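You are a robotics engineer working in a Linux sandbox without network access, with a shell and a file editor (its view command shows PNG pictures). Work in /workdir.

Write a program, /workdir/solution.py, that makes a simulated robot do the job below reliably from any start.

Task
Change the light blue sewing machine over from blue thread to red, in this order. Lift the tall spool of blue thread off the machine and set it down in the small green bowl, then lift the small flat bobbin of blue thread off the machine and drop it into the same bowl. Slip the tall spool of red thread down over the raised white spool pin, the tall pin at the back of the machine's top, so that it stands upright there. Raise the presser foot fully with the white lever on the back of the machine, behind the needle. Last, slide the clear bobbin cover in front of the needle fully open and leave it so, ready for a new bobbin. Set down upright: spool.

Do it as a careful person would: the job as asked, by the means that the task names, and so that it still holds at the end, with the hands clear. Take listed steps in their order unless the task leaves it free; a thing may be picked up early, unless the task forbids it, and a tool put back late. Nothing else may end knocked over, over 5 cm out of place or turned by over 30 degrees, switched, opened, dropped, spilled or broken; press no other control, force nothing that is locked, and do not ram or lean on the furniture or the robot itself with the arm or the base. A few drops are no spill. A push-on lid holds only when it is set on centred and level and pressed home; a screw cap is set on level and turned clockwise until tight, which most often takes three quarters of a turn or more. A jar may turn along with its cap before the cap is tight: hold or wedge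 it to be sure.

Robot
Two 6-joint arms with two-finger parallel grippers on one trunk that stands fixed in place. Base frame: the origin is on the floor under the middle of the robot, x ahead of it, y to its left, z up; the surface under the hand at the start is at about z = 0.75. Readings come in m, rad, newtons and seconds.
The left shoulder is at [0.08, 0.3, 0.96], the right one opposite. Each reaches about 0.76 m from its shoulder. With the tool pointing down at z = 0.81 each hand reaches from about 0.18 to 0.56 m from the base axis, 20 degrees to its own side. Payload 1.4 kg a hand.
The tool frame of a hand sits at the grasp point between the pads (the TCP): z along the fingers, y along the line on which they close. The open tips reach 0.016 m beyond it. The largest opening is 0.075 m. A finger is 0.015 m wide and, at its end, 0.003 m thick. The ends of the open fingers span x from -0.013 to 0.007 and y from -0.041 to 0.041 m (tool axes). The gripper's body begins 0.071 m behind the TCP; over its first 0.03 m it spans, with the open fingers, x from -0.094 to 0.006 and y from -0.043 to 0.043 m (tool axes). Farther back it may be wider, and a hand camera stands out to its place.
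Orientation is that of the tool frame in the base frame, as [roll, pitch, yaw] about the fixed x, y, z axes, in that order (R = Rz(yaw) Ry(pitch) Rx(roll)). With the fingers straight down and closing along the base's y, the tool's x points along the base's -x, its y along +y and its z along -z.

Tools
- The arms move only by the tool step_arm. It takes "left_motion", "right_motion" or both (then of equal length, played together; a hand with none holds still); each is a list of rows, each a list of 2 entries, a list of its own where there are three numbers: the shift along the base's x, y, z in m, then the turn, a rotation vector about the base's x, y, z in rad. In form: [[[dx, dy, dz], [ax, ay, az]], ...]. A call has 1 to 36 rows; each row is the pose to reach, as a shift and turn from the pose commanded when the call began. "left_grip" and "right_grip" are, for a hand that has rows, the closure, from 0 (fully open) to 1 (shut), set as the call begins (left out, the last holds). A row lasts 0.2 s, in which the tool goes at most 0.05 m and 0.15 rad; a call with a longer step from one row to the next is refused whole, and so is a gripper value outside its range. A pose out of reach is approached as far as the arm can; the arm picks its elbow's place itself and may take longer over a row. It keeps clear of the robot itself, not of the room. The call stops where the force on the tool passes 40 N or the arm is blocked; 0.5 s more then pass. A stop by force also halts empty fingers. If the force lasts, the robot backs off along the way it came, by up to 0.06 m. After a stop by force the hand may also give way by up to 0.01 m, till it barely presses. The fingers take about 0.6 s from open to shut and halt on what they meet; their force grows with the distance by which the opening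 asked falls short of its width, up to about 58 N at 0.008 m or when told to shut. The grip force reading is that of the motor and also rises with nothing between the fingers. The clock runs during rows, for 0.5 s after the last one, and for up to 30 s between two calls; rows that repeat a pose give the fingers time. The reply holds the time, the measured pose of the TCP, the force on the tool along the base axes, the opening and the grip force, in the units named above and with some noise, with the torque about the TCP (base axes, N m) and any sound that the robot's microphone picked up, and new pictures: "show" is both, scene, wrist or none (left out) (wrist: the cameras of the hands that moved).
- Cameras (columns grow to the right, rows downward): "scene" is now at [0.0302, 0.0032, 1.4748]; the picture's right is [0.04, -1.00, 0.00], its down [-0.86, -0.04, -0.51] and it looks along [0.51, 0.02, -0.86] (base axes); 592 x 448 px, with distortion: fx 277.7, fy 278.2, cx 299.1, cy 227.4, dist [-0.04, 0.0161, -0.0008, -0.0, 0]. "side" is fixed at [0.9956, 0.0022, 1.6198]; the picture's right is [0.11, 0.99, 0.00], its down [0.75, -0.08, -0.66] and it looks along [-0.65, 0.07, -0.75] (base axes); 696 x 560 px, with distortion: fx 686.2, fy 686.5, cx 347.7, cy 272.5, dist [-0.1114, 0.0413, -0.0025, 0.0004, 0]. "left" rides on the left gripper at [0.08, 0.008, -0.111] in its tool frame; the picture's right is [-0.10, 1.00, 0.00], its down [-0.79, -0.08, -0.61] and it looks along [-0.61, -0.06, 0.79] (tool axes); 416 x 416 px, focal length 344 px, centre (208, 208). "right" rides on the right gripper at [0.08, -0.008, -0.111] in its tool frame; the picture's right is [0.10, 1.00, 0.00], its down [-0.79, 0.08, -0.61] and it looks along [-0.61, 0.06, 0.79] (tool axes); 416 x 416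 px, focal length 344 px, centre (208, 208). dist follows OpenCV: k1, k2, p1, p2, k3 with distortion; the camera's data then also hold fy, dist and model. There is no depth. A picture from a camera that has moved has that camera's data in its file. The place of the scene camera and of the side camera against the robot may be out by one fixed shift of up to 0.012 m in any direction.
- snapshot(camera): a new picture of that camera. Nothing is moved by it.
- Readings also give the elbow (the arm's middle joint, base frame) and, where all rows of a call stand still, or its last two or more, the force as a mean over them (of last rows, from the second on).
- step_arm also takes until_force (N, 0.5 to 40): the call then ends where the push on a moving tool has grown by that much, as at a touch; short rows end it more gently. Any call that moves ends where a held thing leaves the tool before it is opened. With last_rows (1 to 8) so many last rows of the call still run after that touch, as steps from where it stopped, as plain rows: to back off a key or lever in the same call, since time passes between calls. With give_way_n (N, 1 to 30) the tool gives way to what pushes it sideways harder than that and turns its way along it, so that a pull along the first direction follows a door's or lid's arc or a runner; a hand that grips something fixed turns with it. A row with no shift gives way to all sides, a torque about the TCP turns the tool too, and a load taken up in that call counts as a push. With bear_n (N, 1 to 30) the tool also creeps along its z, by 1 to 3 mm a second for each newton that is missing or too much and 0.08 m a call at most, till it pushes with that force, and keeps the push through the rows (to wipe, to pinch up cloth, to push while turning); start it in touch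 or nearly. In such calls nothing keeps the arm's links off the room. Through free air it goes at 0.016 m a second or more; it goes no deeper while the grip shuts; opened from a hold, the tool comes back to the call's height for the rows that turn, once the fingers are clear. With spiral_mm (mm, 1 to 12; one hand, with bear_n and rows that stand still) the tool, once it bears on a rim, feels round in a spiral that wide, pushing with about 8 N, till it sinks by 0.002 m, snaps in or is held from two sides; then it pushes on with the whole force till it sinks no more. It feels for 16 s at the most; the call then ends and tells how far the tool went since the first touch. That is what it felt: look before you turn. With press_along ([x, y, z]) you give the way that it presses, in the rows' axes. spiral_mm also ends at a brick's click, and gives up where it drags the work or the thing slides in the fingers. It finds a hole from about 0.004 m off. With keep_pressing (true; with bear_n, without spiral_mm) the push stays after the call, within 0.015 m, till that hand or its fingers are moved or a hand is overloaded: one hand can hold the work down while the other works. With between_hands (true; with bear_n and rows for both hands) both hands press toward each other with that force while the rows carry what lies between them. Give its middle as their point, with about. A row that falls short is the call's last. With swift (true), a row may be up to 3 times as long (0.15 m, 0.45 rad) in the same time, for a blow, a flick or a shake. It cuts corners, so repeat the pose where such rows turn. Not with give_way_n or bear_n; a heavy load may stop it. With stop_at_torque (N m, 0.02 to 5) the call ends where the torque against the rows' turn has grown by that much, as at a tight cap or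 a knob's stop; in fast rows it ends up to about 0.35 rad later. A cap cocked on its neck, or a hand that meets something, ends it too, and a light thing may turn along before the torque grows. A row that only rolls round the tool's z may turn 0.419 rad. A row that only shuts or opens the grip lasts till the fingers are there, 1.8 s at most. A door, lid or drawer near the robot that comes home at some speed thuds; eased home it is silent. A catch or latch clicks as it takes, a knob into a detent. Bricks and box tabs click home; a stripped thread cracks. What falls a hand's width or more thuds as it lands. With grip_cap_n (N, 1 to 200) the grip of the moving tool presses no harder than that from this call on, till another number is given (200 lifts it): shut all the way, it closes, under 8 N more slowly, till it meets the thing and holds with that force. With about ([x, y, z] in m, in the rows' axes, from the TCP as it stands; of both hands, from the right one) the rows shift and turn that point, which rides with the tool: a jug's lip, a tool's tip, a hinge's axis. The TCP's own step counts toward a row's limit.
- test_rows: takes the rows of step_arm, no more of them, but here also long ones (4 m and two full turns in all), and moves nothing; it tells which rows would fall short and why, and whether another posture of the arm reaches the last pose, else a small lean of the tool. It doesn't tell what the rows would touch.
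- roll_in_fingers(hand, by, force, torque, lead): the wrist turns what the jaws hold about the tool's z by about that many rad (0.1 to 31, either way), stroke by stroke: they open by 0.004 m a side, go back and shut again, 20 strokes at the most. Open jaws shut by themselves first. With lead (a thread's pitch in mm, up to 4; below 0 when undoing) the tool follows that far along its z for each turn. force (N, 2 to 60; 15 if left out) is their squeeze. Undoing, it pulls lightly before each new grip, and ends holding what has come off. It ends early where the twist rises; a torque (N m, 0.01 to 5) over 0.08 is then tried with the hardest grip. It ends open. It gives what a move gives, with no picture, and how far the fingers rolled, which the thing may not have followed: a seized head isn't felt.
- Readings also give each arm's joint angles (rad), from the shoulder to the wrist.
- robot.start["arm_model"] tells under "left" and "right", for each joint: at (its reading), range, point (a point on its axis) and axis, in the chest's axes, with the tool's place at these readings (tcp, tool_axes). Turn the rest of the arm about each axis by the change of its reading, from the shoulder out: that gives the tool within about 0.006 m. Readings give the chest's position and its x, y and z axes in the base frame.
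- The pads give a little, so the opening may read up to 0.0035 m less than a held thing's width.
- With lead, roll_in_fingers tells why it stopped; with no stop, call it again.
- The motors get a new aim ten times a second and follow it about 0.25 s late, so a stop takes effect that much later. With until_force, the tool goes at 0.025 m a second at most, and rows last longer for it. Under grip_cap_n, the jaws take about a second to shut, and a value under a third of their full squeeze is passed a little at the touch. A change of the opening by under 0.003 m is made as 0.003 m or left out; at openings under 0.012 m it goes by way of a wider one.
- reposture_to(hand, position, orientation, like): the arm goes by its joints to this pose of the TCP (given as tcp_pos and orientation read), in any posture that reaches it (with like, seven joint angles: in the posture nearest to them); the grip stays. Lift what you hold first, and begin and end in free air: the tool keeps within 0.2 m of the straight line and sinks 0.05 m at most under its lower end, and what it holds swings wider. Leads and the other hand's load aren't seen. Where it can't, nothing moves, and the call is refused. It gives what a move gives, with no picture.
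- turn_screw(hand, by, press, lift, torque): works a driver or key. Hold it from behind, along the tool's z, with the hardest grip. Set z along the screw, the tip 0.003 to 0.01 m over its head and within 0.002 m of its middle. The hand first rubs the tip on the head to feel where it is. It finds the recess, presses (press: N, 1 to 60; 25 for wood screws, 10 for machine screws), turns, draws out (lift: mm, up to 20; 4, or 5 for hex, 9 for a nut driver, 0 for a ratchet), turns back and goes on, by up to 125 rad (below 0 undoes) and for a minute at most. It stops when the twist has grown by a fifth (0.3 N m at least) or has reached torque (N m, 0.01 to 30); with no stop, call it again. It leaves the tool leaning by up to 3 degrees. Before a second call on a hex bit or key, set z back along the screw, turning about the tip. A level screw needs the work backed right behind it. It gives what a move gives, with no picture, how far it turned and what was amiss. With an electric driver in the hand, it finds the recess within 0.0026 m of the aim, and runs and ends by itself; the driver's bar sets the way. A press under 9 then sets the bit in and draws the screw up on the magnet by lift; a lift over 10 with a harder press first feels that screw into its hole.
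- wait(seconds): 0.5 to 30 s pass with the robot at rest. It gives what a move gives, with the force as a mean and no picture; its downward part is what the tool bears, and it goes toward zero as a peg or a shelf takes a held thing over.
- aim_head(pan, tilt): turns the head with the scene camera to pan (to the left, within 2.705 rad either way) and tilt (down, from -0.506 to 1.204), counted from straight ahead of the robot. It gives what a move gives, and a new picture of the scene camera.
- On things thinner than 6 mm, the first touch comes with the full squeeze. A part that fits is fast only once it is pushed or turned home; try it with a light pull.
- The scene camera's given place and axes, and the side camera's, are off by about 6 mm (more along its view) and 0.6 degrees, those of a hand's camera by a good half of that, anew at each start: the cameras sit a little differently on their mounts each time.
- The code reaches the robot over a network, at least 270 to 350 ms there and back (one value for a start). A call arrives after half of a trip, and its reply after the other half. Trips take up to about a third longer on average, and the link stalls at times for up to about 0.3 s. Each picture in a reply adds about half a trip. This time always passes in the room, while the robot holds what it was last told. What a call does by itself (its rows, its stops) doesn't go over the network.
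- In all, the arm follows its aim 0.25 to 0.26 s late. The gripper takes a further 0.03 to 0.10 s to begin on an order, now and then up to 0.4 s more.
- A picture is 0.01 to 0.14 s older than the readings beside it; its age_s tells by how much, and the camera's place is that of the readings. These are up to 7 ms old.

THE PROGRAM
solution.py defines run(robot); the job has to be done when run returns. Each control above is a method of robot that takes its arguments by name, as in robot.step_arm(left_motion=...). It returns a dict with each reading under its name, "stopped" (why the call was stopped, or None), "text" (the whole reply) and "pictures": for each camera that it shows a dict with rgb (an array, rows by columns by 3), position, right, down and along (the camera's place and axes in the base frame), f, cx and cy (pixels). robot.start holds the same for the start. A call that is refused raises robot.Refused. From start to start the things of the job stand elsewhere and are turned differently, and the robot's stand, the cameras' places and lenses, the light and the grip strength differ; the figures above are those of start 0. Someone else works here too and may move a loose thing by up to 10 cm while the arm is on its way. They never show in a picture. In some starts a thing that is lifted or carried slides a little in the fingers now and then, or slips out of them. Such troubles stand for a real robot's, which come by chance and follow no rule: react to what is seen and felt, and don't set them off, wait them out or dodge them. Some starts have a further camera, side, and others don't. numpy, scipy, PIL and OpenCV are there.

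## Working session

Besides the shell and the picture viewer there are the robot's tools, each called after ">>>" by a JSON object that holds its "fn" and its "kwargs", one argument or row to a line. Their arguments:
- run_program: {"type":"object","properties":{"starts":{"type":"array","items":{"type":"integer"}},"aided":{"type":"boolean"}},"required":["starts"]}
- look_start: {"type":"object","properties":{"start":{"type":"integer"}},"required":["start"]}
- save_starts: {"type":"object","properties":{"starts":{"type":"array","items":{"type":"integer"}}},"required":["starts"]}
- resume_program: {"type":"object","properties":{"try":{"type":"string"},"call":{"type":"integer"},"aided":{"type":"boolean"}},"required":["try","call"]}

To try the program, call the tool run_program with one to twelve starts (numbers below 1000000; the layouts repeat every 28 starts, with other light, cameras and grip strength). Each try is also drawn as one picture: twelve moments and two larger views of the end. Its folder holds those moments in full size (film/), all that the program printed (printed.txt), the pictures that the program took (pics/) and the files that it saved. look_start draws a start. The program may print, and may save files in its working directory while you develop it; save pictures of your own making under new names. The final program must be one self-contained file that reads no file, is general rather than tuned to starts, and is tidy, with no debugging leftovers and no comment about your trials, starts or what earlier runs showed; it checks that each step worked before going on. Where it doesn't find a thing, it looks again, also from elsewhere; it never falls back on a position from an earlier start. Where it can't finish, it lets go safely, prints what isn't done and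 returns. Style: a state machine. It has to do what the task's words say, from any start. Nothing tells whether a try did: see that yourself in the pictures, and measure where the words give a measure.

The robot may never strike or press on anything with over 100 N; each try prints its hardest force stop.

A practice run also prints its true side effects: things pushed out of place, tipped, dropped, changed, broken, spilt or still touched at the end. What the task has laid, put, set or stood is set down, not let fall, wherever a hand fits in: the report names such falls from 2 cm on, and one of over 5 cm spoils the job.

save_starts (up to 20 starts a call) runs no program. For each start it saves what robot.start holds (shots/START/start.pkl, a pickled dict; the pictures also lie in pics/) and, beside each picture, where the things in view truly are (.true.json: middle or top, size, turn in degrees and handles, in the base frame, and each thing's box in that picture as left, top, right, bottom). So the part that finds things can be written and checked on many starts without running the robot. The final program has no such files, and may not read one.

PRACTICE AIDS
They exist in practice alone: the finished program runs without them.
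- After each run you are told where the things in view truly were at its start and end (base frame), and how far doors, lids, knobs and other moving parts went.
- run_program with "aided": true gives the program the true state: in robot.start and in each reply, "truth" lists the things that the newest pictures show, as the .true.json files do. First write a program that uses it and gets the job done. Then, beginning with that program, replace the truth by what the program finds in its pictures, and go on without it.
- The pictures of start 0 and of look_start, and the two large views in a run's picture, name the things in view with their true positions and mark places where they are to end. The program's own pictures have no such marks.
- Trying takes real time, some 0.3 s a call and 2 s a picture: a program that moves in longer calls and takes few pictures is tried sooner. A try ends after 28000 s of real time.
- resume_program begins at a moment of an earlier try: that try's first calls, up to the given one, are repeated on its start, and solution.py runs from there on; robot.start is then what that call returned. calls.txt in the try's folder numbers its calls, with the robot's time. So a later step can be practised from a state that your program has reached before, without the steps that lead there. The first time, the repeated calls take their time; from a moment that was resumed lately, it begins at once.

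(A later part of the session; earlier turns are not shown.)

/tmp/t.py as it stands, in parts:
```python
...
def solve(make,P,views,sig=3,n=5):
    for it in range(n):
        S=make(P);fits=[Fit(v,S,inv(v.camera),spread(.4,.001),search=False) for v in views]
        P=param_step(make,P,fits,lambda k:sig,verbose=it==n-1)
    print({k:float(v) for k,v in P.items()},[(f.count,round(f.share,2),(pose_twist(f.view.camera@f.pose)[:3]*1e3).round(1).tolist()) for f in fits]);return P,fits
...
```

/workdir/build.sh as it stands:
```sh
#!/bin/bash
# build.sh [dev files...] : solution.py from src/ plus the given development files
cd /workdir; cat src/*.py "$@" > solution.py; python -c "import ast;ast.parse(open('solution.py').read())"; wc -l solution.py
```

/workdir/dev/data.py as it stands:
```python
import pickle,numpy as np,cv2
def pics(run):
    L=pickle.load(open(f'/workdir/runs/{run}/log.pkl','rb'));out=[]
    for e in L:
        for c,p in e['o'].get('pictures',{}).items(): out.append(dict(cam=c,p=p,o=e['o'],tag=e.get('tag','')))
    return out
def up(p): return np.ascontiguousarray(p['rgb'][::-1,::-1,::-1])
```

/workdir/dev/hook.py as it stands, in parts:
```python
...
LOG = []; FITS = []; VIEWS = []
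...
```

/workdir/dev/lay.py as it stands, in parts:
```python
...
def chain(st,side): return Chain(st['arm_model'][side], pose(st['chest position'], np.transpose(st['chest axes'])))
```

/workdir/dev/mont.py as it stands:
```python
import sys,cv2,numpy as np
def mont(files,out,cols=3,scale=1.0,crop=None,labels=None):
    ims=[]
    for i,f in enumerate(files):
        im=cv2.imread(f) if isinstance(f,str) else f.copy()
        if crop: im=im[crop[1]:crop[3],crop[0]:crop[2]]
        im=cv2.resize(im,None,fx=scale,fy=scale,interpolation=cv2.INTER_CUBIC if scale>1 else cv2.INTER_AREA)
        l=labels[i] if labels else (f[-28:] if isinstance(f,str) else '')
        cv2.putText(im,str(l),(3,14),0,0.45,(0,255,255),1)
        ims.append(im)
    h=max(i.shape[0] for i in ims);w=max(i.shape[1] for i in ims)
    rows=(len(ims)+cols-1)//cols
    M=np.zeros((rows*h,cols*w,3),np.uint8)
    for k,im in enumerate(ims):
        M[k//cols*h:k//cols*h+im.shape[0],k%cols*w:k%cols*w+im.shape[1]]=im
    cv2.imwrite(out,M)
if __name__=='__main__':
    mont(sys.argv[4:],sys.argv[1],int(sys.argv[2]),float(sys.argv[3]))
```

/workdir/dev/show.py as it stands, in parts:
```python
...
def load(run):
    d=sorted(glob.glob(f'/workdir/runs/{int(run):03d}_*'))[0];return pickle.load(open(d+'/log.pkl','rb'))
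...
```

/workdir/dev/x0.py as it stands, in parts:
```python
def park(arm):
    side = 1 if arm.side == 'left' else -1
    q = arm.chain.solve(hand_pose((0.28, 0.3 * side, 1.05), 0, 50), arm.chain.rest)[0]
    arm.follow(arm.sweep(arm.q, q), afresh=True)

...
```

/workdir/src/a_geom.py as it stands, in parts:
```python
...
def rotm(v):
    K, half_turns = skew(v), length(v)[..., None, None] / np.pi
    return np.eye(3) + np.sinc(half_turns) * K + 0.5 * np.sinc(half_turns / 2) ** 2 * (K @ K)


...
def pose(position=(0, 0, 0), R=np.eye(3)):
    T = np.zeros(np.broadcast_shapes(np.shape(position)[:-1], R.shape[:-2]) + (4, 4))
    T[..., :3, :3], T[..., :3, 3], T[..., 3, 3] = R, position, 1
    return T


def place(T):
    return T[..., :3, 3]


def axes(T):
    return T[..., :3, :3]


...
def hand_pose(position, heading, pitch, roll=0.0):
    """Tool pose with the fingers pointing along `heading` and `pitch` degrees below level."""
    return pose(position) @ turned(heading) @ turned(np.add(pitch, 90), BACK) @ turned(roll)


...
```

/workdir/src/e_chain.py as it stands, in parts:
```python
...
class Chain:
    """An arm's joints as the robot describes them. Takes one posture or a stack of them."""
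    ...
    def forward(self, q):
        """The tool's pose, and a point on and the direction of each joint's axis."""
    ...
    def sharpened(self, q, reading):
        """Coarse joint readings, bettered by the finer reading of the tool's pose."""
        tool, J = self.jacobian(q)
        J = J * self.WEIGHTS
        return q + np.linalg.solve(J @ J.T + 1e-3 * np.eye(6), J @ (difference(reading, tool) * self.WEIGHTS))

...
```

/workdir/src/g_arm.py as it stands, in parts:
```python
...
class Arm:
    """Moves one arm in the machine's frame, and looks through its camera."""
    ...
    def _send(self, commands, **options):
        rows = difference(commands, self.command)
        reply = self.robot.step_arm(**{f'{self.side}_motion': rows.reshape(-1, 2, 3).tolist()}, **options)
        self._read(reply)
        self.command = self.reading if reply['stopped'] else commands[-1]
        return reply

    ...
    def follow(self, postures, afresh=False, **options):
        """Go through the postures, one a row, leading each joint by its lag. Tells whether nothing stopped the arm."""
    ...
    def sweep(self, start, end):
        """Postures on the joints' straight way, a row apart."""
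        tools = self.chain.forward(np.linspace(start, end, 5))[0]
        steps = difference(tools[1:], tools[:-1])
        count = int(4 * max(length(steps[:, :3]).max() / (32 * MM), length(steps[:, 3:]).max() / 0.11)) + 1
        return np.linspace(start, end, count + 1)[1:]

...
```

```bash
cd /workdir && cat dev/hook.py dev/x0.py dev/x3.py dev/x4.py dev/show.py dev/lay.py
```

```text
# ================= development only =================
import pickle, time, traceback
np.set_printoptions(linewidth=200, suppress=True, precision=1)
SC = np.r_[[1e3] * 3, [57.3] * 3]
LOG = []; FITS = []; VIEWS = []
class Logged:
    def __init__(s, r): s._r = r; s.start = r.start; s.Refused = r.Refused; LOG.append(dict(name='start', kw={}, o=r.start))
    def __getattr__(s, n):
        def call(**kw):
            o = getattr(s._r, n)(**kw); LOG.append(dict(name=n, kw=kw, o=o))
            if o.get('stopped'): print('  #%d stopped:' % (len(LOG) - 1), o['stopped'])
            return o
        return call
_fit_init = Fit.__init__
def _fit(s, *a, **k):
    _fit_init(s, *a, **k)
    FITS.append(dict(call=len(LOG) - 1, names=sorted(set(map(str, s.shape.name))), guess=s.guess, pose=s.pose, info=s.information, count=s.count, share=s.share,
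                     pixels=s.seen[1] if len(s.seen) else np.zeros((0, 2)), found=s.found, camera=s.view.camera, cov=s.covariance, size=s.view.width))
Fit.__init__ = _fit
_correct = Arm.correct
def _corr(s, view, *a, **k):
    before = s.tool; g = _correct(s, view, *a, **k); f = FITS[-1]
    print('  #%d %s fit %d %.2f' % (len(LOG) - 1, s.side, f['count'], f['share']), 'ok' if g else 'BAD', 'moved', difference(s.tool, before) * SC, 'at', place(s.tool) * 1e3,
          'h%.0f p%.0f' % (heading_of(s.tool[:3, 2]), -np.degrees(np.arcsin(s.tool[2, 2]))))
    VIEWS.append(dict(call=len(LOG) - 1, side=s.side, camera=view.camera, tool=s.tool, q=s.q, good=g, fit=len(FITS) - 1, clear=view.clear.copy(), gap=s.gap, mount=s.camera))
    return g
Arm.correct = _corr
_nudge = Arm.nudge
def _ndg(s, target, point=(0, 0, 0)):
    m = lambda: (apply(s.tool, point) - apply(target, point)) * 1e3
    a, q = m(), s.q; r = _nudge(s, target, point); print('     nudge', a, '->', m(), 'dq', (s.q - q) * 1e3, 'lag', s._lag() * 1e3); return r
Arm.nudge = _ndg
_run = run
def run(robot):
    try: _run(Logged(robot))
    except Exception: traceback.print_exc()
    finally: pickle.dump(dict(log=LOG, fits=FITS, views=VIEWS), open('log.pkl', 'wb'))
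def park(arm):
    side = 1 if arm.side == 'left' else -1
    q = arm.chain.solve(hand_pose((0.28, 0.3 * side, 1.05), 0, 50), arm.chain.rest)[0]
    arm.follow(arm.sweep(arm.q, q), afresh=True)

def calibrate(arm):
    middle = mm(-80, -30, 140)
    shoulder = arm.calibration.joints(arm.q)[1]
    natural = heading_of(middle - shoulder)
    aside = np.sign(natural + (1 if arm.side == 'right' else -1) * 20)
    for swing, elevation, distance, roll, margin in ((5, 28, 420, 0, 90), (35, 18, 340, 12, 55), (-10, 35, 340, -12, 45), (15, 8, 300, 0, 40)):
        dh, de, dd = grid(range(-40, 41, 10), range(-15, 31, 7), range(-60, 121, 30))
        tools = arm.pose_to_see(middle, natural + aside * swing + dh, elevation + de, (distance + dd) * MM, 6, roll)
        q, ok = arm.calibration.solve(tools, arm.q)
        cost = np.where(ok & (arm.calibration.slack(q) > 0.15), (dh / 15) ** 2 + (de / 10) ** 2 + (dd / 50) ** 2, np.inf)
        for i in np.argsort(cost)[:200]:
            if np.isfinite(cost[i]) and arm.clearance(q[i], ignore=('plate', 'mast')) > margin * MM and arm.clearance(q[i]) > 30 * MM: break
        else: print('no view'); continue
        arm.travel(q[i], 30 * MM); arm.look()
    print(arm.side, 'offsets', np.degrees(arm.calibration.errors[:6]), arm.calibration.errors[6:12] * SC, arm.calibration.errors[12:] * SC)

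def setup(robot):
    arms = [Arm(robot, s) for s in ('left', 'right')]
    for a in arms: park(a)
    view = View(robot.snapshot(camera='scene')['pictures']['scene'])
    M = find_machine(view); print('machine', pose_twist(M) * SC)
    room = Room(inv(M))
    for a, b in (arms, arms[::-1]): a.settle_in(room, inv(M), b)
    return arms, room

def visit(arm, xyz, heading, pitch, margin=15, look=True):
    T = hand_pose(mm(*xyz), heading, pitch)
    q, ok = arm.calibration.solve(T, arm.q); c = arm.clearance(q) / MM
    if not ok or c < margin: print('skip', xyz, heading, pitch, ok, round(c)); return
    arm.travel(q)
    print('   miss', difference(arm.tool, T) * SC, 'lag', arm._lag() * 1e3)
    if look: return arm.look()
def grip_pose(foot, heading, pitch, short, height):
    return hand_pose(foot + np.multiply.outer(height, UP) - np.asarray(short)[..., None] * level(heading), heading, pitch)

def view_of(arm, point, heading, elevation, distance, margin=30):
    dh, de, dd = grid(range(-50, 51, 10), range(-21, 31, 7), range(-30, 201, 30))
    tools = arm.pose_to_see(point, heading + dh, elevation + de, (distance + dd) * MM, 10)
    cost = arm.rate(tools[:, None], 75 * MM, margin=margin * MM) + (dh / 15) ** 2 + (de / 10) ** 2 + (dd / 50) ** 2
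    for i in np.argsort(cost):
        q = arm.posture_for(tools[i])
        if arm.clearance(q) > margin * MM: break
    print('view', dh[i], de[i], dd[i])
    arm.travel(q)

def held_fit(arm, view, colour, held):
    cov = carried(spread([3, 0.5, 4], [1, 6, 0.1]), pose(mm(0, 0, 32)))
    f = Fit(view, SPOOL[colour], inv(arm.camera) @ held, cov)
    print('   held', f.count, round(f.share, 2), pose_twist(inv(held) @ arm.camera @ f.pose) * SC)
    return arm.camera @ f.pose

def spool_fit(view, colour, foot, tag=''):
    f = Fit(view, SPOOL[colour], inv(view.camera) @ foot, spread(3, [2, 2, .1]))
    print('   spool', tag, f.count, round(f.share, 2), pose_twist(view.camera @ f.pose) * SC)
    return view.camera @ f.pose

def run(robot):
    (L, R), room = setup(robot)
    room.solids['spool'] = post(PIN, 13, 44)
    calibrate(R); Rq = R.q
    calibrate(L)
    view_of(R, mm(0, 0, 275), 65, 5, 200); spool_fit(R.look(), 'blue', PIN)
    h, p, d = grid(range(-70, 0, 5), range(0, 45, 3), (0, 4, 8))
    G = grip_pose(place(PIN), h, p, d * MM, 33 * MM + 0 * h)
    keys = np.stack([shifted(G, -45 * MM * level(h) + 8 * MM * UP), G, shifted(G, 58 * MM * UP)], 1)
    cost = L.rate(keys, 55 * MM, ignore=('spool',)) + d / 10 + np.abs(p - 25) / 30
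    i = cost.argmin(); print('grip', h[i], p[i], d[i], cost[i])
    pre, g, up = keys[i]
    L.travel(L.posture_for(pre), 15 * MM); L.home_in(pre, 2 * MM)
    spool_fit(L.look(), 'blue', PIN)
    del room.solids['spool']
    L.set_gap(55 * MM)
    print('home', L.home_in(g), difference(L.tool, g) * SC, len(LOG))
    spool_fit(L.look(), 'blue', PIN)
    L.set_gap(0, grip_cap_n=20); print('gap', L.gap / MM, L.squeeze, difference(L.tool, g) * SC)
    held = inv(L.tool) @ PIN @ turned(h[i])
    held = held_fit(L, L.look(), 'blue', held)
    L.glide(up, 4 * MM); print('gap', L.gap / MM, L.squeeze, difference(L.tool, up) * SC)
    held = held_fit(L, L.look(), 'blue', held); print('   believed', pose_twist(L.tool @ held) * SC)
    spool_fit(R.look(), 'blue', L.tool @ held)
    L.glide(shifted(up, -45 * MM * level(h[i]) + 0 * UP)); held = held_fit(L, L.look(), 'blue', held)
    for hh, e, dist in ((60, 0, 150), (40, 20, 160), (80, 10, 150), (20, 30, 170)):
        view_of(R, mm(10, -10, 260), hh, e, dist, 15); R.look()
    robot.snapshot(camera='scene')
def across(view, foot):
    pin = Fit(view, BARE_PIN, inv(view.camera) @ PIN, spread([1.5, 1.5, 1], [.3, .3, .01]))
    n = unit(np.cross(UP, place(PIN) - place(view.camera)))
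    d = place(foot) - apply(view.camera @ pin.pose, PIN_HEIGHT * MM * UP)
    print('   pin', pin.count, round(pin.share, 2), (place(view.camera @ pin.pose) - place(PIN)) * 1e3, 'across %.2f up %.2f' % (d @ n * 1e3, d[2] * 1e3))
    return n, d

def measure(L, R, held):
    v = L.look(); held = held_fit(L, v, 'blue', held)
    n1, d1 = across(v, L.tool @ held)
    v = R.look(True); foot = spool_fit(v, 'blue', L.tool @ held)
    n2, d2 = across(v, foot)
    e = np.linalg.solve([n1, n2, UP], [n1 @ d1, n2 @ d2, (d1[2] + d2[2]) / 2])
    kin = place(L.tool @ held) - apply(PIN, PIN_HEIGHT * MM * UP)
    tr = [t for t in LOG[-1]['o']['truth'] if t['name'] in ('thread spool', 'spool pin') and t['centre'][2] > .95]
    print('  => offset', e * 1e3, 'kin', kin * 1e3, [(t['centre'], t.get('tilt'), t.get('now')) for t in tr], 'F', L.force)
    return held, e

def run(robot):
    (L, R), room = setup(robot)
    room.solids['spool'] = post(PIN, 13, 44)
    calibrate(R); calibrate(L)
    view_of(R, mm(0, 0, 275), 65, 5, 200); spool_fit(R.look(), 'blue', PIN)
    h, p, d = grid(range(-70, 0, 5), range(0, 45, 3), (0, 4, 8))
    G = grip_pose(place(PIN), h, p, d * MM, 33 * MM + 0 * h)
    keys = np.stack([shifted(G, -45 * MM * level(h) + 8 * MM * UP), G, shifted(G, 58 * MM * UP)], 1)
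    cost = L.rate(keys, 55 * MM, ignore=('spool',)) + d / 10 + np.abs(p - 25) / 30
    i = cost.argmin(); print('grip', h[i], p[i], d[i], cost[i])
    pre, g, up = keys[i]
    L.travel(L.posture_for(pre), 15 * MM)
    spool_fit(L.look(), 'blue', PIN)
    del room.solids['spool']
    L.set_gap(55 * MM)
    print('home', L.home_in(g))
    L.set_gap(0, grip_cap_n=20)
    held = inv(L.tool) @ PIN @ turned(h[i])
    L.glide(up, 4 * MM)
    held = held_fit(L, L.look(), 'blue', held)
    for want in ((0, 0), (1.5, 0), (0, 2.2), (3, 0), (-7, 0)):
        print('==== offset', want)
        goal = mm(*want, 4)
        L.glide(shifted(PIN, goal + PIN_HEIGHT * MM * UP) @ turned(h[i]) @ inv(held), 3 * MM)
        for k in range(4):
            held, e = measure(L, R, held)
            if length((e - goal)[:2]) < 0.5 * MM: break
            L.home_in(shifted(L.tool, goal - e), 0.4 * MM, place(held), 4)
        top = L.tool
        for depth in (7, 12):
            T = shifted(top, -depth * MM * UP)
            L.glide(T, 1.5 * MM); print('  down', depth, 'miss', (apply(L.tool, place(held)) - apply(T, place(held))) * 1e3)
            held, e = measure(L, R, held)
        L.glide(shifted(top, 6 * MM * UP), 3 * MM)
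from lib import *
import os
def load(run):
    d=sorted(glob.glob(f'/workdir/runs/{int(run):03d}_*'))[0];return pickle.load(open(d+'/log.pkl','rb'))
def picture(D,call):
    o=D['log'][call]['o'];return list(o['pictures'].items())[0]
def overlay(D,call,s=1.5,fits=True):
    c,p=picture(D,call);im=cv2.resize(p['rgb'][...,::-1],None,fx=s,fy=s,interpolation=cv2.INTER_CUBIC)
    for f in D['fits'] if fits else ():
        if f['call']==call and f['size']==p['rgb'].shape[1]:
            for px,ok in zip(f['pixels'],f['found']): cv2.circle(im,tuple(np.rint(((px+.5)*s-.5)*4).astype(int)),3,(0,255,0) if ok else (0,0,255),-1,cv2.LINE_AA,2)
    return np.ascontiguousarray(im[::-1,::-1]) if c in('left','right') else im
if __name__=='__main__':
    D=load(sys.argv[1]);calls=[i for i,e in enumerate(D['log']) if i and e['o'].get('pictures')]
    a=sys.argv[2] if len(sys.argv)>2 else ':'
    if ':' in a:
        lo,hi=a.split(':');calls=[c for c in calls if int(lo or 0)<=c<=int(hi or 1e9)]
    else: calls=list(map(int,a.split(',')))
    s=float(sys.argv[3]) if len(sys.argv)>3 else 1
    print(calls)
    mont([overlay(D,c,s*(416/picture(D,c)[1]['rgb'].shape[1]),len(sys.argv)<5) for c in calls],'/tmp/m.png',max(1,min(len(calls),int(1700/416/s))),1,labels=calls)
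def crop(D,call,pt,half,out=400,fits=False):
    V=[v for v in D['views'] if v['call']==call][0];c,p=picture(D,call);v=View(p)
    u=v.project(apply(inv(V['camera']),pt));d=length(apply(inv(V['camera']),pt));h=half*MM/d*344
    A=np.array([[-2*h/out,0,u[0]+h],[0,-2*h/out,u[1]+h]])
    im=cv2.warpAffine(p['rgb'][...,::-1].copy(),A,(out,out),flags=cv2.INTER_CUBIC|cv2.WARP_INVERSE_MAP)
    for f in D['fits'] if fits else ():
        if f['call']==call:
            for px,ok in zip(f['pixels'],f['found']): cv2.circle(im,tuple(np.rint((u+h-px)*out/2/h*4).astype(int)),4,(0,255,0) if ok else (0,0,255),-1,cv2.LINE_AA,2)
    return im
def getview(D,call):
    V=[v for v in D['views'] if v['call']==call][0];v=View(picture(D,call)[1]);v.clear=V['clear'].copy();v.camera=V['camera'];return v
from lib import *
import json
def layout(s):
    T={}
    for f in glob.glob(f'/workdir/shots/{s}/pics/*.true.json'):
        J=json.load(open(f))
        for t in (J if isinstance(J,list) else J['things']): T.setdefault(t['name'],[]).append(t)
    return T
def truth(s):
    T=layout(s);top=np.array(T['spool pin seat'][0]['top']) if 'spool pin seat' in T else None
    m=T['sewing machine'][0];R=turned(m['yaw'])
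    if top is None: top=np.array(m['centre'])+apply(R,mm(77,30,111))
    M=pose((top[0],top[1],0.75))@R
    sp=[apply(inv(M),t['centre']) for t in T['thread spool']]
    red=[p for p in sp if p[1]>0.03 and p[2]<0.1]
    return dict(M=M,bowl=apply(inv(M),T['small bowl'][0]['centre']),red=red[0] if red else None)
def start(s): return pickle.load(open(f'/workdir/shots/{s}/start.pkl','rb'))
def chain(st,side): return Chain(st['arm_model'][side], pose(st['chest position'], np.transpose(st['chest axes'])))
```

```bash
cd /workdir; cat dev/lib.py; cat > dev/lagdata.py <<'E'
from lib import *
from show import load
import glob
def series(D, side):
    st=D['log'][0]['o']
    ch=Chain(st['arm_model'][side], pose(st['chest position'], np.transpose(st['chest axes'])))
    rd=lambda o: pose(np.array(o[f'{side}_tcp_pos']), Rotation.from_euler('xyz', o[f'{side}_orientation']).as_matrix())
    cmd=rd(st); out=[]; qc=ch.rest
    for i,e in enumerate(D['log']):
        if e['name']!='step_arm': continue
        o=e['o']; rows=e['kw'].get(f'{side}_motion')
        if rows is None: continue
        rows=np.array(rows); T=pose(place(cmd)+rows[:,0], rotm(rows[:,1])@axes(cmd))
        q=ch.sharpened(np.array(o[f'{side}_joint angles'])[ch.used], rd(o))
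        qs=[]
        for t in T:
            qc=ch.solve(t,qc,limited=False)[0]; qc=ch.sharpened(qc,t); qs.append(qc)
        cmd=rd(o) if o['stopped'] else T[-1]
        out.append(dict(call=i,cmd=np.array(qs),q=q,t=o['time'],stopped=o['stopped'],kw={k:v for k,v in e['kw'].items() if 'motion' not in k},T=T[-1],R=rd(o),F=o[f'{side}_contact_force']))
    return out
if __name__=='__main__':
    D=load(sys.argv[1]); S=series(D,sys.argv[2]); lo,hi=map(int,sys.argv[3].split(':'))
    np.set_printoptions(linewidth=220,precision=1,suppress=True,formatter={'float':lambda x:'%6.1f'%x})
    for a,b in zip(S,S[1:]):
        if lo<=b['call']<=hi: print('%3d n%2d'%(b['call'],len(b['cmd'])),'dc',(b['cmd'][-1]-a['cmd'][-1])*1e3,'dq',(b['q']-a['q'])*1e3,'lag',(b['cmd'][-1]-b['q'])*1e3, 'P' if 'show' in b['kw'] else '')
E
cd dev && python lagdata.py 12 left 20:110
```

```text
import sys,glob,pickle;sys.path.insert(0,'/workdir/dev')
for f in sorted(glob.glob('/workdir/src/*.py')):
    exec(compile(open(f).read(),f,'exec'))
from mont import mont
from data import pics
def draw(fit,s=2,flip=True,im=None):
    v=fit.view
    if im is None: im=cv2.resize(np.clip(v.rgb[...,::-1],0,255).astype(np.uint8),None,fx=s,fy=s,interpolation=cv2.INTER_CUBIC)
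    if len(fit.seen):
        for p,ok in zip(fit.seen[1],fit.found):
            cv2.circle(im,tuple(np.rint(((p+.5)*s-.5)*4).astype(int)),3,(0,255,0) if ok else (0,0,255),-1,cv2.LINE_AA,2)
    return np.ascontiguousarray(im[::-1,::-1]) if flip else im
 22 n11 dc [   0.4  316.4 -560.2 -230.6   31.6  118.9] dq [  -3.1  307.7 -537.3 -227.5   21.2  112.6] lag [   1.7   16.8  -16.5   -4.6    3.1    5.4] 
 23 n 1 dc [  -0.0    0.0   -0.0    0.0   -0.0   -0.0] dq [   0.5   -0.1   -0.2    0.1    1.4    0.1] lag [   1.1   16.9  -16.4   -4.7    1.6    5.3] P
 24 n 1 dc [   0.0    0.0   -0.0    0.0    0.0   -0.0] dq [  -0.5    1.6   -3.5    1.3    0.4    1.7] lag [   1.6   15.3  -12.9   -6.0    1.3    3.6] 
 25 n 7 dc [  29.9  186.1 -264.7   84.9   29.0    7.8] dq [  28.1  184.6 -263.5   70.5   24.7    1.1] lag [   3.3   16.8  -14.0    8.3    5.5   10.2] 
 26 n 3 dc [   0.0    1.5   -0.7    2.6   -0.4    3.7] dq [   0.9    7.4  -13.3   10.3    1.6   10.4] lag [   2.4   10.9   -1.5    0.6    3.6    3.6] 
 27 n 3 dc [   0.0  -17.6   21.0   -9.5    3.9  -11.0] dq [   0.0    0.5   12.4   -4.1    0.7   -5.6] lag [   2.4   -7.2    7.1   -4.8    6.8   -1.8] 
 28 n 3 dc [  -0.0  -11.6   -0.4   -1.9    1.5    0.6] dq [   2.3   -1.2    4.3   -4.9    9.2    0.7] lag [   0.1  -17.5    2.4   -1.9   -1.0   -2.0] 
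 29 n 3 dc [  -4.0   -6.5   -6.7    0.6   -7.4    3.5] dq [  -3.3   -3.1    1.0   -1.1   -7.6    0.2] lag [  -0.6  -20.9   -5.2   -0.2   -0.8    1.3] 
 30 n 3 dc [   0.0   -4.4   -5.1    2.3   15.5    4.2] dq [   0.0   -4.4   -4.5   -0.8   10.4    4.4] lag [  -0.6  -20.9   -5.8    2.9    4.3    1.1] 
 31 n 3 dc [   0.0   -0.1    9.7    2.7   -0.2   -3.9] dq [   0.3   -3.2    0.3    9.2    1.6   -0.7] lag [  -0.9  -17.8    3.5   -3.6    2.5   -2.1] 
 32 n 1 dc [  -0.0    0.0   -0.0    0.0   -0.0   -0.0] dq [  -0.8   -2.5    2.2    2.0    1.4   -1.7] lag [  -0.1  -15.3    1.3   -5.7    1.1   -0.3] 
 33 n16 dc [  -4.3   32.1 -244.2  236.2  -24.1   -2.9] dq [  -1.9   -1.7 -223.4  217.8  -16.1   -2.3] lag [  -2.5   18.5  -19.5   12.7   -6.9   -1.0] 
 34 n 1 dc [  -0.0    0.0   -0.0    0.0   -0.0   -0.0] dq [   0.5   -0.6    1.7   -2.0    2.3    0.8] lag [  -3.0   19.2  -21.2   14.7   -9.2   -1.8] P
 35 n 5 dc [  11.3   49.6 -105.0  128.2   38.0  -23.2] dq [   5.7   50.9 -108.5  132.2   24.2  -20.1] lag [   2.6   17.8  -17.7   10.6    4.6   -4.9] 
 36 n 1 dc [  -0.0    0.0   -0.0    0.0   -0.0   -0.0] dq [   1.1    0.2    1.0   -1.3    2.9    0.2] lag [   1.5   17.6  -18.6   11.9    1.6   -5.1] P
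 38 n 3 dc [   0.0    5.4   -8.6    1.1  -23.1   -1.0] dq [  -0.7   12.0  -27.6   18.7  -13.1   -2.9] lag [   2.3   11.1    0.4   -5.6   -8.3   -3.2] 
 39 n 3 dc [   0.0    0.1    9.7   -3.4   -4.6   -2.9] dq [   0.7    2.2   -3.1    0.8   -8.2   -2.8] lag [   1.6    8.9   13.1   -9.9   -4.7   -3.3] 
 40 n 3 dc [   0.0   -4.2    4.5   -2.6    8.8    0.1] dq [  -0.7    0.4    3.1    0.4   -0.4   -0.0] lag [   2.3    4.4   14.4  -12.9    4.5   -3.2] 
 41 n 3 dc [   0.0   -5.7    1.7   -3.3    3.8    0.1] dq [  -1.2    2.4   16.1  -12.2    1.1    0.3] lag [   3.5   -3.7    0.1   -4.1    7.2   -3.5] 
 42 n 1 dc [  -0.0    0.0   -0.0    0.0   -0.0   -0.0] dq [   1.2   -0.6   -0.3    0.6    1.2   -0.1] lag [   2.3   -3.1    0.4   -4.7    6.0   -3.4] P
 44 n 6 dc [   0.2  -16.3   50.2  -34.7    0.2    0.1] dq [   0.5   -0.5   43.8  -28.2    1.3    0.6] lag [   1.9  -18.9    6.8  -11.1    4.9   -4.0] 
 45 n 1 dc [   0.0   -0.0    0.0   -0.0    0.0    0.0] dq [   0.0    0.0    0.0    0.0    0.0    0.0] lag [   1.9  -18.9    6.8  -11.1    4.9   -4.0] P
 47 n 4 dc [  -0.5  -12.5   23.7  -28.5   -6.1    4.6] dq [   0.8  -10.0   14.0  -16.7   -1.8   -1.3] lag [   0.6  -21.4   16.5  -22.9    0.6    1.9] 
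 48 n 1 dc [   0.0   -0.0    0.0   -0.0    0.0    0.0] dq [   0.1   -0.4    0.6   -0.2    0.1    0.0] lag [   0.6  -21.0   15.9  -22.7    0.5    1.9] P
 50 n 8 dc [  -1.6   49.3 -124.0  103.0   -0.9    6.3] dq [  -0.8   12.8  -91.8   69.2    2.2    3.7] lag [  -0.3   15.5  -16.3   11.0   -2.6    4.5] 
 51 n 5 dc [  -5.6  -65.0  123.1 -119.7   15.7   13.7] dq [  -4.2  -30.8   93.2  -90.8    7.3   11.9] lag [  -1.7  -18.7   13.6  -17.8    5.8    6.3] 
 52 n 1 dc [  -0.0    0.0   -0.0    0.0   -0.0   -0.0] dq [  -0.2   -0.2    0.7   -0.4   -0.2   -0.0] lag [  -1.5  -18.5   12.9  -17.4    6.0    6.4] P
 54 n 2 dc [  -4.2   21.0  -51.1   47.0   -7.0   -3.4] dq [  -2.0   -4.8  -23.7   22.6   -2.4    0.5] lag [  -3.7    7.3  -14.5    7.0    1.4    2.5] 
 55 n 3 dc [   0.0   12.6   -1.5   -5.9    6.4   -0.4] dq [  -2.0    4.9   -8.0    2.7    3.0   -0.0] lag [  -1.8   14.9   -8.0   -1.6    4.7    2.1] 
 56 n 3 dc [   0.0    5.4    5.5   -2.7  -17.7   -3.2] dq [  -0.2    5.5    7.6   -9.9   -7.0   -0.3] lag [  -1.6   14.8  -10.2    5.5   -6.0   -0.8] 
 57 n 3 dc [   0.0   -7.7   -1.9    5.1   -1.8   -3.3] dq [  -0.5   -1.2    0.1    4.9   -0.3   -0.0] lag [  -1.1    8.4  -12.2    5.8   -7.5   -4.1] 
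 58 n 3 dc [   0.0    0.6   -4.1    1.9   -3.4   -2.3] dq [  -1.1   -1.5   -4.6    2.0   -9.3   -0.3] lag [  -0.0   10.4  -11.8    5.6   -1.6   -6.2] 
 59 n 1 dc [  -0.0    0.0   -0.0    0.0   -0.0   -0.0] dq [   0.5   -0.0   -0.2   -0.0    2.4    0.2] lag [  -0.5   10.4  -11.6    5.7   -4.0   -6.3] P
 61 n 6 dc [   0.2  -19.2   60.5  -44.2    0.2    0.1] dq [   0.5    6.7   33.7  -13.7   -0.8   -1.8] lag [  -0.8  -15.5   15.2  -24.9   -3.0   -4.4] 
 62 n 1 dc [   0.0   -0.0    0.0   -0.0    0.0    0.0] dq [   0.0    0.0    0.0    0.0    0.0    0.0] lag [  -0.8  -15.5   15.2  -24.9   -3.0   -4.4] P
 64 n 5 dc [   0.3  -19.8   38.5  -45.2    1.0    4.9] dq [  -0.2  -21.7   59.5  -64.5    0.1    1.2] lag [  -0.2  -13.6   -5.7   -5.6   -2.1   -0.8] 
 65 n 1 dc [   0.0   -0.0    0.0   -0.0    0.0    0.0] dq [   0.2   -0.6    0.5   -1.0   -1.8   -0.4] lag [  -0.4  -12.9   -6.2   -4.7   -0.3   -0.4] P
 67 n 9 dc [  -0.1   42.9 -124.9  114.9    4.2    0.8] dq [  -1.6   18.3 -127.5  111.2    4.5    0.9] lag [   1.0   11.6   -3.6   -0.9   -0.6   -0.5] 
 68 n 4 dc [   6.2  -51.8  103.6  -75.8   16.9   -4.1] dq [   5.7  -13.8   79.5  -53.3   13.6   -1.6] lag [   1.5  -26.4   20.5  -23.5    2.7   -3.0] 
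 69 n 1 dc [  -0.0    0.0   -0.0    0.0   -0.0   -0.0] dq [  -0.6    0.3   -0.5    0.3   -2.4   -0.4] lag [   2.1  -26.7   21.0  -23.7    5.2   -2.5] P
 71 n 3 dc [   4.0   38.7  -76.2   66.7    2.3    1.9] dq [   3.1   -6.9  -43.2   30.9    1.7    1.6] lag [   3.1   18.9  -12.0   12.1    5.7   -2.3] 
 72 n 3 dc [   0.0   12.0   13.9    1.4    1.5   -0.2] dq [   0.4   20.0    0.5   19.6    0.6   -1.0] lag [   2.8   10.8    1.5   -6.0    6.6   -1.5] 
 73 n 3 dc [  -0.5   -9.6  -19.1   -7.4   -0.3   -0.5] dq [   1.7   -2.9   -8.2   -4.1    9.8    0.8] lag [   0.5    4.1   -9.4   -9.4   -3.6   -2.8] 
 74 n 3 dc [   0.0   -5.1    6.1   -4.4   -2.4    2.0] dq [  -1.7    2.8   -3.3  -11.9   -8.3    0.1] lag [   2.2   -3.8    0.0   -1.9    2.4   -0.9] 
 75 n 3 dc [   0.0  -14.2   18.0   11.0    9.8    0.3] dq [   0.4   -3.5   21.1    7.5    7.6    1.2] lag [   1.8  -14.6   -3.2    1.6    4.6   -1.8] 
 76 n 1 dc [  -0.0    0.0   -0.0    0.0   -0.0   -0.0] dq [   0.1   -0.4    0.6   -0.2    0.1    0.0] lag [   1.7  -14.2   -3.8    1.8    4.5   -1.9] P
 78 n 3 dc [   0.1   44.9  -68.8   48.3    0.1   -0.1] dq [   0.5    8.3  -54.4   31.3   -0.2   -0.4] lag [   1.4   22.5  -18.2   18.8    4.9   -1.6] 
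 79 n 3 dc [   0.2    6.1   11.7    5.1    1.2    2.6] dq [   1.5   11.2    1.4   17.3    8.0    0.4] lag [   0.1   17.4   -8.0    6.6   -1.9    0.6] 
 80 n 3 dc [   0.6  -10.8  -10.2  -13.5   -5.8    2.9] dq [  -1.2   -1.1   -9.2    0.3   -9.0    1.7] lag [   1.9    7.7   -8.9   -7.2    1.2    1.9] 
 81 n 3 dc [   0.0    0.5   -2.2   -2.8    7.7   -3.5] dq [   0.8   -1.3   -3.6    0.2    5.6   -0.8] lag [   1.1    9.4   -7.6  -10.2    3.2   -0.8] 
 82 n 3 dc [   0.0    4.5    2.5   -2.6   -5.2   -0.2] dq [   0.2    1.4   -0.9   -9.3   -2.3    0.8] lag [   1.0   12.6   -4.2   -3.5    0.4   -1.8] 
 83 n 1 dc [  -0.0    0.0   -0.0    0.0   -0.0   -0.0] dq [   0.1    0.1   -0.7    1.2    0.3   -0.8] lag [   0.8   12.4   -3.5   -4.7    0.1   -1.0] P
 85 n 3 dc [   0.0  -12.7   28.1   -6.1   -6.3   -4.2] dq [   0.4    4.7   25.8  -10.2   -5.3   -2.6] lag [   0.4   -5.0   -1.2   -0.6   -0.9   -2.7] 
 86 n 3 dc [  -2.9  -19.0   -7.0   -7.2    0.2    0.2] dq [  -2.1   -3.7   -1.6   -1.1    3.4    0.1] lag [  -0.3  -20.3   -6.6   -6.7   -4.1   -2.6] 
 87 n 3 dc [  -0.4   -8.8    0.4   -2.6   -1.9    2.1] dq [   0.2   -7.0   -4.5   -0.8   -0.6    1.8] lag [  -1.0  -22.1   -1.7   -8.4   -5.4   -2.3] 
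 88 n 3 dc [   0.0   -2.4   16.8   -2.7    4.9   -0.3] dq [   0.3  -12.5   28.6  -17.2    0.5   -2.7] lag [  -1.3  -12.0  -13.5    6.0   -1.0    0.1] 
 89 n 1 dc [  -0.0    0.0   -0.0    0.0   -0.0   -0.0] dq [  -1.2   -1.4    3.5   -3.3   -1.5    2.0] lag [  -0.1  -10.6  -17.0    9.3    0.5   -1.9] P
 91 n 3 dc [   0.0    6.8   -6.1    1.8    7.8    2.2] dq [   0.1    2.1   -4.3    1.2    7.1    0.3] lag [  -0.2   -5.9  -18.8    9.9    1.2    0.1] 
 92 n 3 dc [   0.0    2.5   -3.3    2.0   -9.8    2.9] dq [  -0.4   -3.4  -25.2   19.5   -5.9    0.5] lag [   0.2    0.0    3.0   -7.6   -2.7    2.6] 
 93 n 3 dc [  -2.0   21.3   15.8   -6.6   -2.0   -2.9] dq [   0.1    7.4   19.5  -16.9    1.5    0.5] lag [  -1.8   13.9   -0.7    2.7   -6.1   -0.9] 
 94 n 3 dc [   0.0   -7.9   -0.4    4.2    3.5   -0.2] dq [  -0.6   -2.3   -0.5   12.0    0.9   -0.1] lag [  -1.2    8.3   -0.6   -5.1   -3.5   -1.0] 
 95 n 6 dc [   0.2  -21.5   50.9  -34.3    0.1    0.2] dq [   0.7   -0.9   38.4  -33.9   -0.1   -0.3] lag [  -1.7  -12.3   11.9   -5.4   -3.3   -0.5] 
 96 n 1 dc [   0.0   -0.0    0.0   -0.0    0.0    0.0] dq [   0.0    0.0    0.0    0.0    0.0    0.0] lag [  -1.7  -12.3   11.9   -5.4   -3.3   -0.5] P
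 98 n 3 dc [   0.4  -10.8   31.4  -24.1    2.2    0.5] dq [  -0.1   -6.1   20.1  -20.3   -0.6    1.1] lag [  -1.2  -17.0   23.2   -9.2   -0.4   -1.1] 
 99 n 1 dc [  -0.0    0.0   -0.0    0.0   -0.0   -0.0] dq [  -0.2    0.5   -1.6    1.9   -1.0   -0.6] lag [  -1.0  -17.5   24.8  -11.2    0.6   -0.5] P
101 n 7 dc [  -0.1   41.9 -125.5   97.9    6.3   -0.6] dq [   0.3    9.4  -87.8   77.4    7.3    0.3] lag [  -1.5   14.9  -13.0    9.3   -0.4   -1.4] 
102 n 4 dc [  -3.7    9.8   36.8  -53.8  -19.0  -14.1] dq [  -2.9   11.1   26.3  -31.5  -14.6  -12.1] lag [  -2.2   13.6   -2.5  -13.0   -4.8   -3.3] 
103 n 1 dc [  -0.0    0.0   -0.0    0.0   -0.0   -0.0] dq [  -0.2   -0.1    0.2    0.1   -0.2   -0.0] lag [  -2.0   13.8   -2.7  -13.0   -4.6   -3.3] P
105 n 4 dc [   4.0   34.2  -96.6   74.4    4.0    0.2] dq [   3.1   31.9  -86.4   56.3    1.3   -0.3] lag [  -1.2   16.1  -12.9    5.0   -2.0   -2.7] 
106 n 3 dc [   0.0    2.5   -3.4   -3.3   -8.2   -0.1] dq [  -1.4    4.8   -6.9   -0.6   -9.8    1.2] lag [   0.3   13.8   -9.4    2.3   -0.5   -4.0] 
107 n 3 dc [   0.0   -5.4    3.3    4.3    9.8   -2.8] dq [   0.1    0.4   -2.1    9.9    6.0   -4.3] lag [   0.2    8.0   -4.0   -3.4    3.3   -2.4] 
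108 n 3 dc [   0.0    2.5   -7.5   -5.4   -6.4    3.8] dq [   2.2    3.9  -15.0   -2.0   -0.6    0.6] lag [  -2.0    6.6    3.4   -6.7   -2.5    0.8] 
109 n 3 dc [   0.0   -4.8   14.5    5.2   -4.0    2.0] dq [  -0.5    5.1   19.3   -2.5    0.8    1.1] lag [  -1.5   -3.3   -1.3    0.9   -7.3    1.7] 
110 n 1 dc [   0.0   -0.0    0.0   -0.0    0.0    0.0] dq [   0.0    0.0    0.0    0.0    0.0    0.0] lag [  -1.5   -3.3   -1.3    0.9   -7.3    1.7] P
```

```bash
cd /workdir && cat > dev/x5.py <<'E'
def motors(arm):
    o = LOG[-1]['o']
    return arm.chain.sharpened(np.array(o[f'{arm.side}_joint angles'])[arm.chain.used], arm.reading)
def run(robot):
    L = Arm(robot, 'left'); park(L)
    q0 = L.chain.solve(hand_pose((0.62, -0.02, 1.14), -30, 15), L.q)[0]
    print(q0)
    L.follow(L.sweep(L.q, q0), afresh=True)
    send = lambda qs: L._send(L.chain.forward(np.array(qs))[0])
    send([motors(L)])
    rnd = np.random.default_rng(0); out = []
    top = np.array([25, 50, 50, 50, 25, 25]) * 1e-3
    for shape in ('step', 'pulse'):
        for j in range(6):
            for a in rnd.permutation(np.repeat(np.linspace(0.25, 1, 13), 2)):
                q = motors(L); s = np.sign(q0[j] - q[j] + rnd.normal() * 0.003)
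                u = s * a * top[j] * np.eye(6)[j] * (1.2 if shape == 'pulse' else 1)
                send([q, q + u, q + u] if shape == 'step' else [q, q + u, q])
                out.append((shape, j, u[j], q, motors(L)))
    pickle.dump(out, open('steps.pkl', 'wb'))
E
./build.sh dev/x0.py dev/x5.py dev/hook.py
```

```text
1202 solution.py
```

>>> {"fn": "run_program", "kwargs": {
  "starts": [38],
  "aided": true
}}

```text
start 38: the program ran to its end; ended at 455 s after 315 calls; force stops 0; side effects: none; picture: runs/013_start38/film.png
truly, at the start (base frame, m): thread spool middle [0.65, -0.033, 1.008], turned 0.0 degrees; small bowl middle [0.335, -0.189, 0.773], turned -94.0 degrees; wound bobbin middle [0.67, -0.056, 0.996], turned 0.0 degrees; thread spool middle [0.713, 0.114, 0.772], turned -57.0 degrees; spool pin seat top [0.65, -0.033, 0.986], turned 0.0 degrees; presser foot lever middle [0.501, 0.009, 0.885], turned to -0.0 degrees (shut 0.0, open 55.0); empty bobbin middle [0.545, -0.35, 0.756], turned 0.0 degrees; wound bobbin middle [0.535, -0.23, 0.756], turned 0.0 degrees; stitch dial middle [0.574, -0.12, 0.947], turned to 40.0 degrees (shut 0.0, open 280.0); presser foot middle [0.5, -0.038, 0.843], slid to -0.0 (shut 0.0, open 0.008); dotted cotton patch middle [0.602, -0.486, 0.751], its own corners [[0.539, -0.574, 0.751], [0.667, -0.568, 0.751], [0.662, -0.401, 0.751], [0.535, -0.408, 0.752]], 100% lying open; sewing machine middle [0.573, -0.063, 0.875], turned 0.0 degrees; reverse lever middle [0.655, -0.113, 0.851], slid to -0.0 (shut 0.0, open 0.012); accessory drawer middle [0.615, -0.085, 0.767], slid to 0.0 (shut 0.0, open 0.06); thread spool middle [0.725, -0.34, 0.772], turned 0.0 degrees; power switch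 middle [0.713, -0.091, 0.853], slid to -0.0 (shut 0.0, open 0.01)
truly, at the end (base frame, m): thread spool middle [0.65, -0.033, 1.008], turned 0.0 degrees; small bowl middle [0.335, -0.189, 0.773], turned -94.0 degrees; wound bobbin middle [0.67, -0.056, 0.996], turned 0.0 degrees; thread spool middle [0.713, 0.114, 0.772], turned -57.0 degrees; spool pin seat top [0.65, -0.033, 0.986], turned 0.0 degrees; presser foot lever middle [0.501, 0.009, 0.885], turned to -0.0 degrees (shut 0.0, open 55.0); bobbin cover middle [0.503, -0.091, 0.816], slid to 0.0 (shut 0.0, open 0.034); handwheel middle [0.72, -0.063, 0.94], turned to -0.0 degrees (shut 0.0, open 360.0); stitch dial middle [0.574, -0.12, 0.947], turned to 40.0 degrees (shut 0.0, open 280.0); sewing machine middle [0.573, -0.063, 0.875], turned 0.0 degrees; empty bobbin middle [0.545, -0.35, 0.756], turned 0.0 degrees; wound bobbin middle [0.535, -0.23, 0.756], turned 0.0 degrees; reverse lever middle [0.655, -0.113, 0.851], slid to -0.0 (shut 0.0, open 0.012); presser foot middle [0.5, -0.038, 0.843], slid to -0.0 (shut 0.0, open 0.008); power switch middle [0.713, -0.091, 0.853], slid to -0.0 (shut 0.0, open 0.01); power plug middle [0.72, -0.043, 0.802], turned 90.0 degrees
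truly, parts that move: presser foot lever turns from 0 (shut) to 55 (open) degrees: -0 at the start, -0 to -0 on the way, -0 at the end; stitch dial turns from 0 (shut) to 280 (open) degrees: 40 at the start, 40 to 40 on the way, 40 at the end; presser foot slides from 0 (shut) to 8 (open) mm: -0 at the start, -0 to -0 on the way, -0 at the end; reverse lever slides from 0 (shut) to 12 (open) mm: -0 at the start, -0 to -0 on the way, -0 at the end; accessory drawer slides from 0 (shut) to 60 (open) mm: 0 at the start, 0 to 0 on the way, 0 at the end; power switch slides from 0 (shut) to 10 (open) mm: -0 at the start, -0 to -0 on the way, -0 at the end; handwheel turns from 0 (shut) to 360 (open) degrees: -0 at the start, -0 to -0 on the way, -0 at the end; bobbin cover slides from 0 (shut) to 34 (open) mm: 0 at the start, 0 to 0 on the way, 0 at the end
[ 0.5  0.7  0.8  0.3  1.6 -0. ]
```

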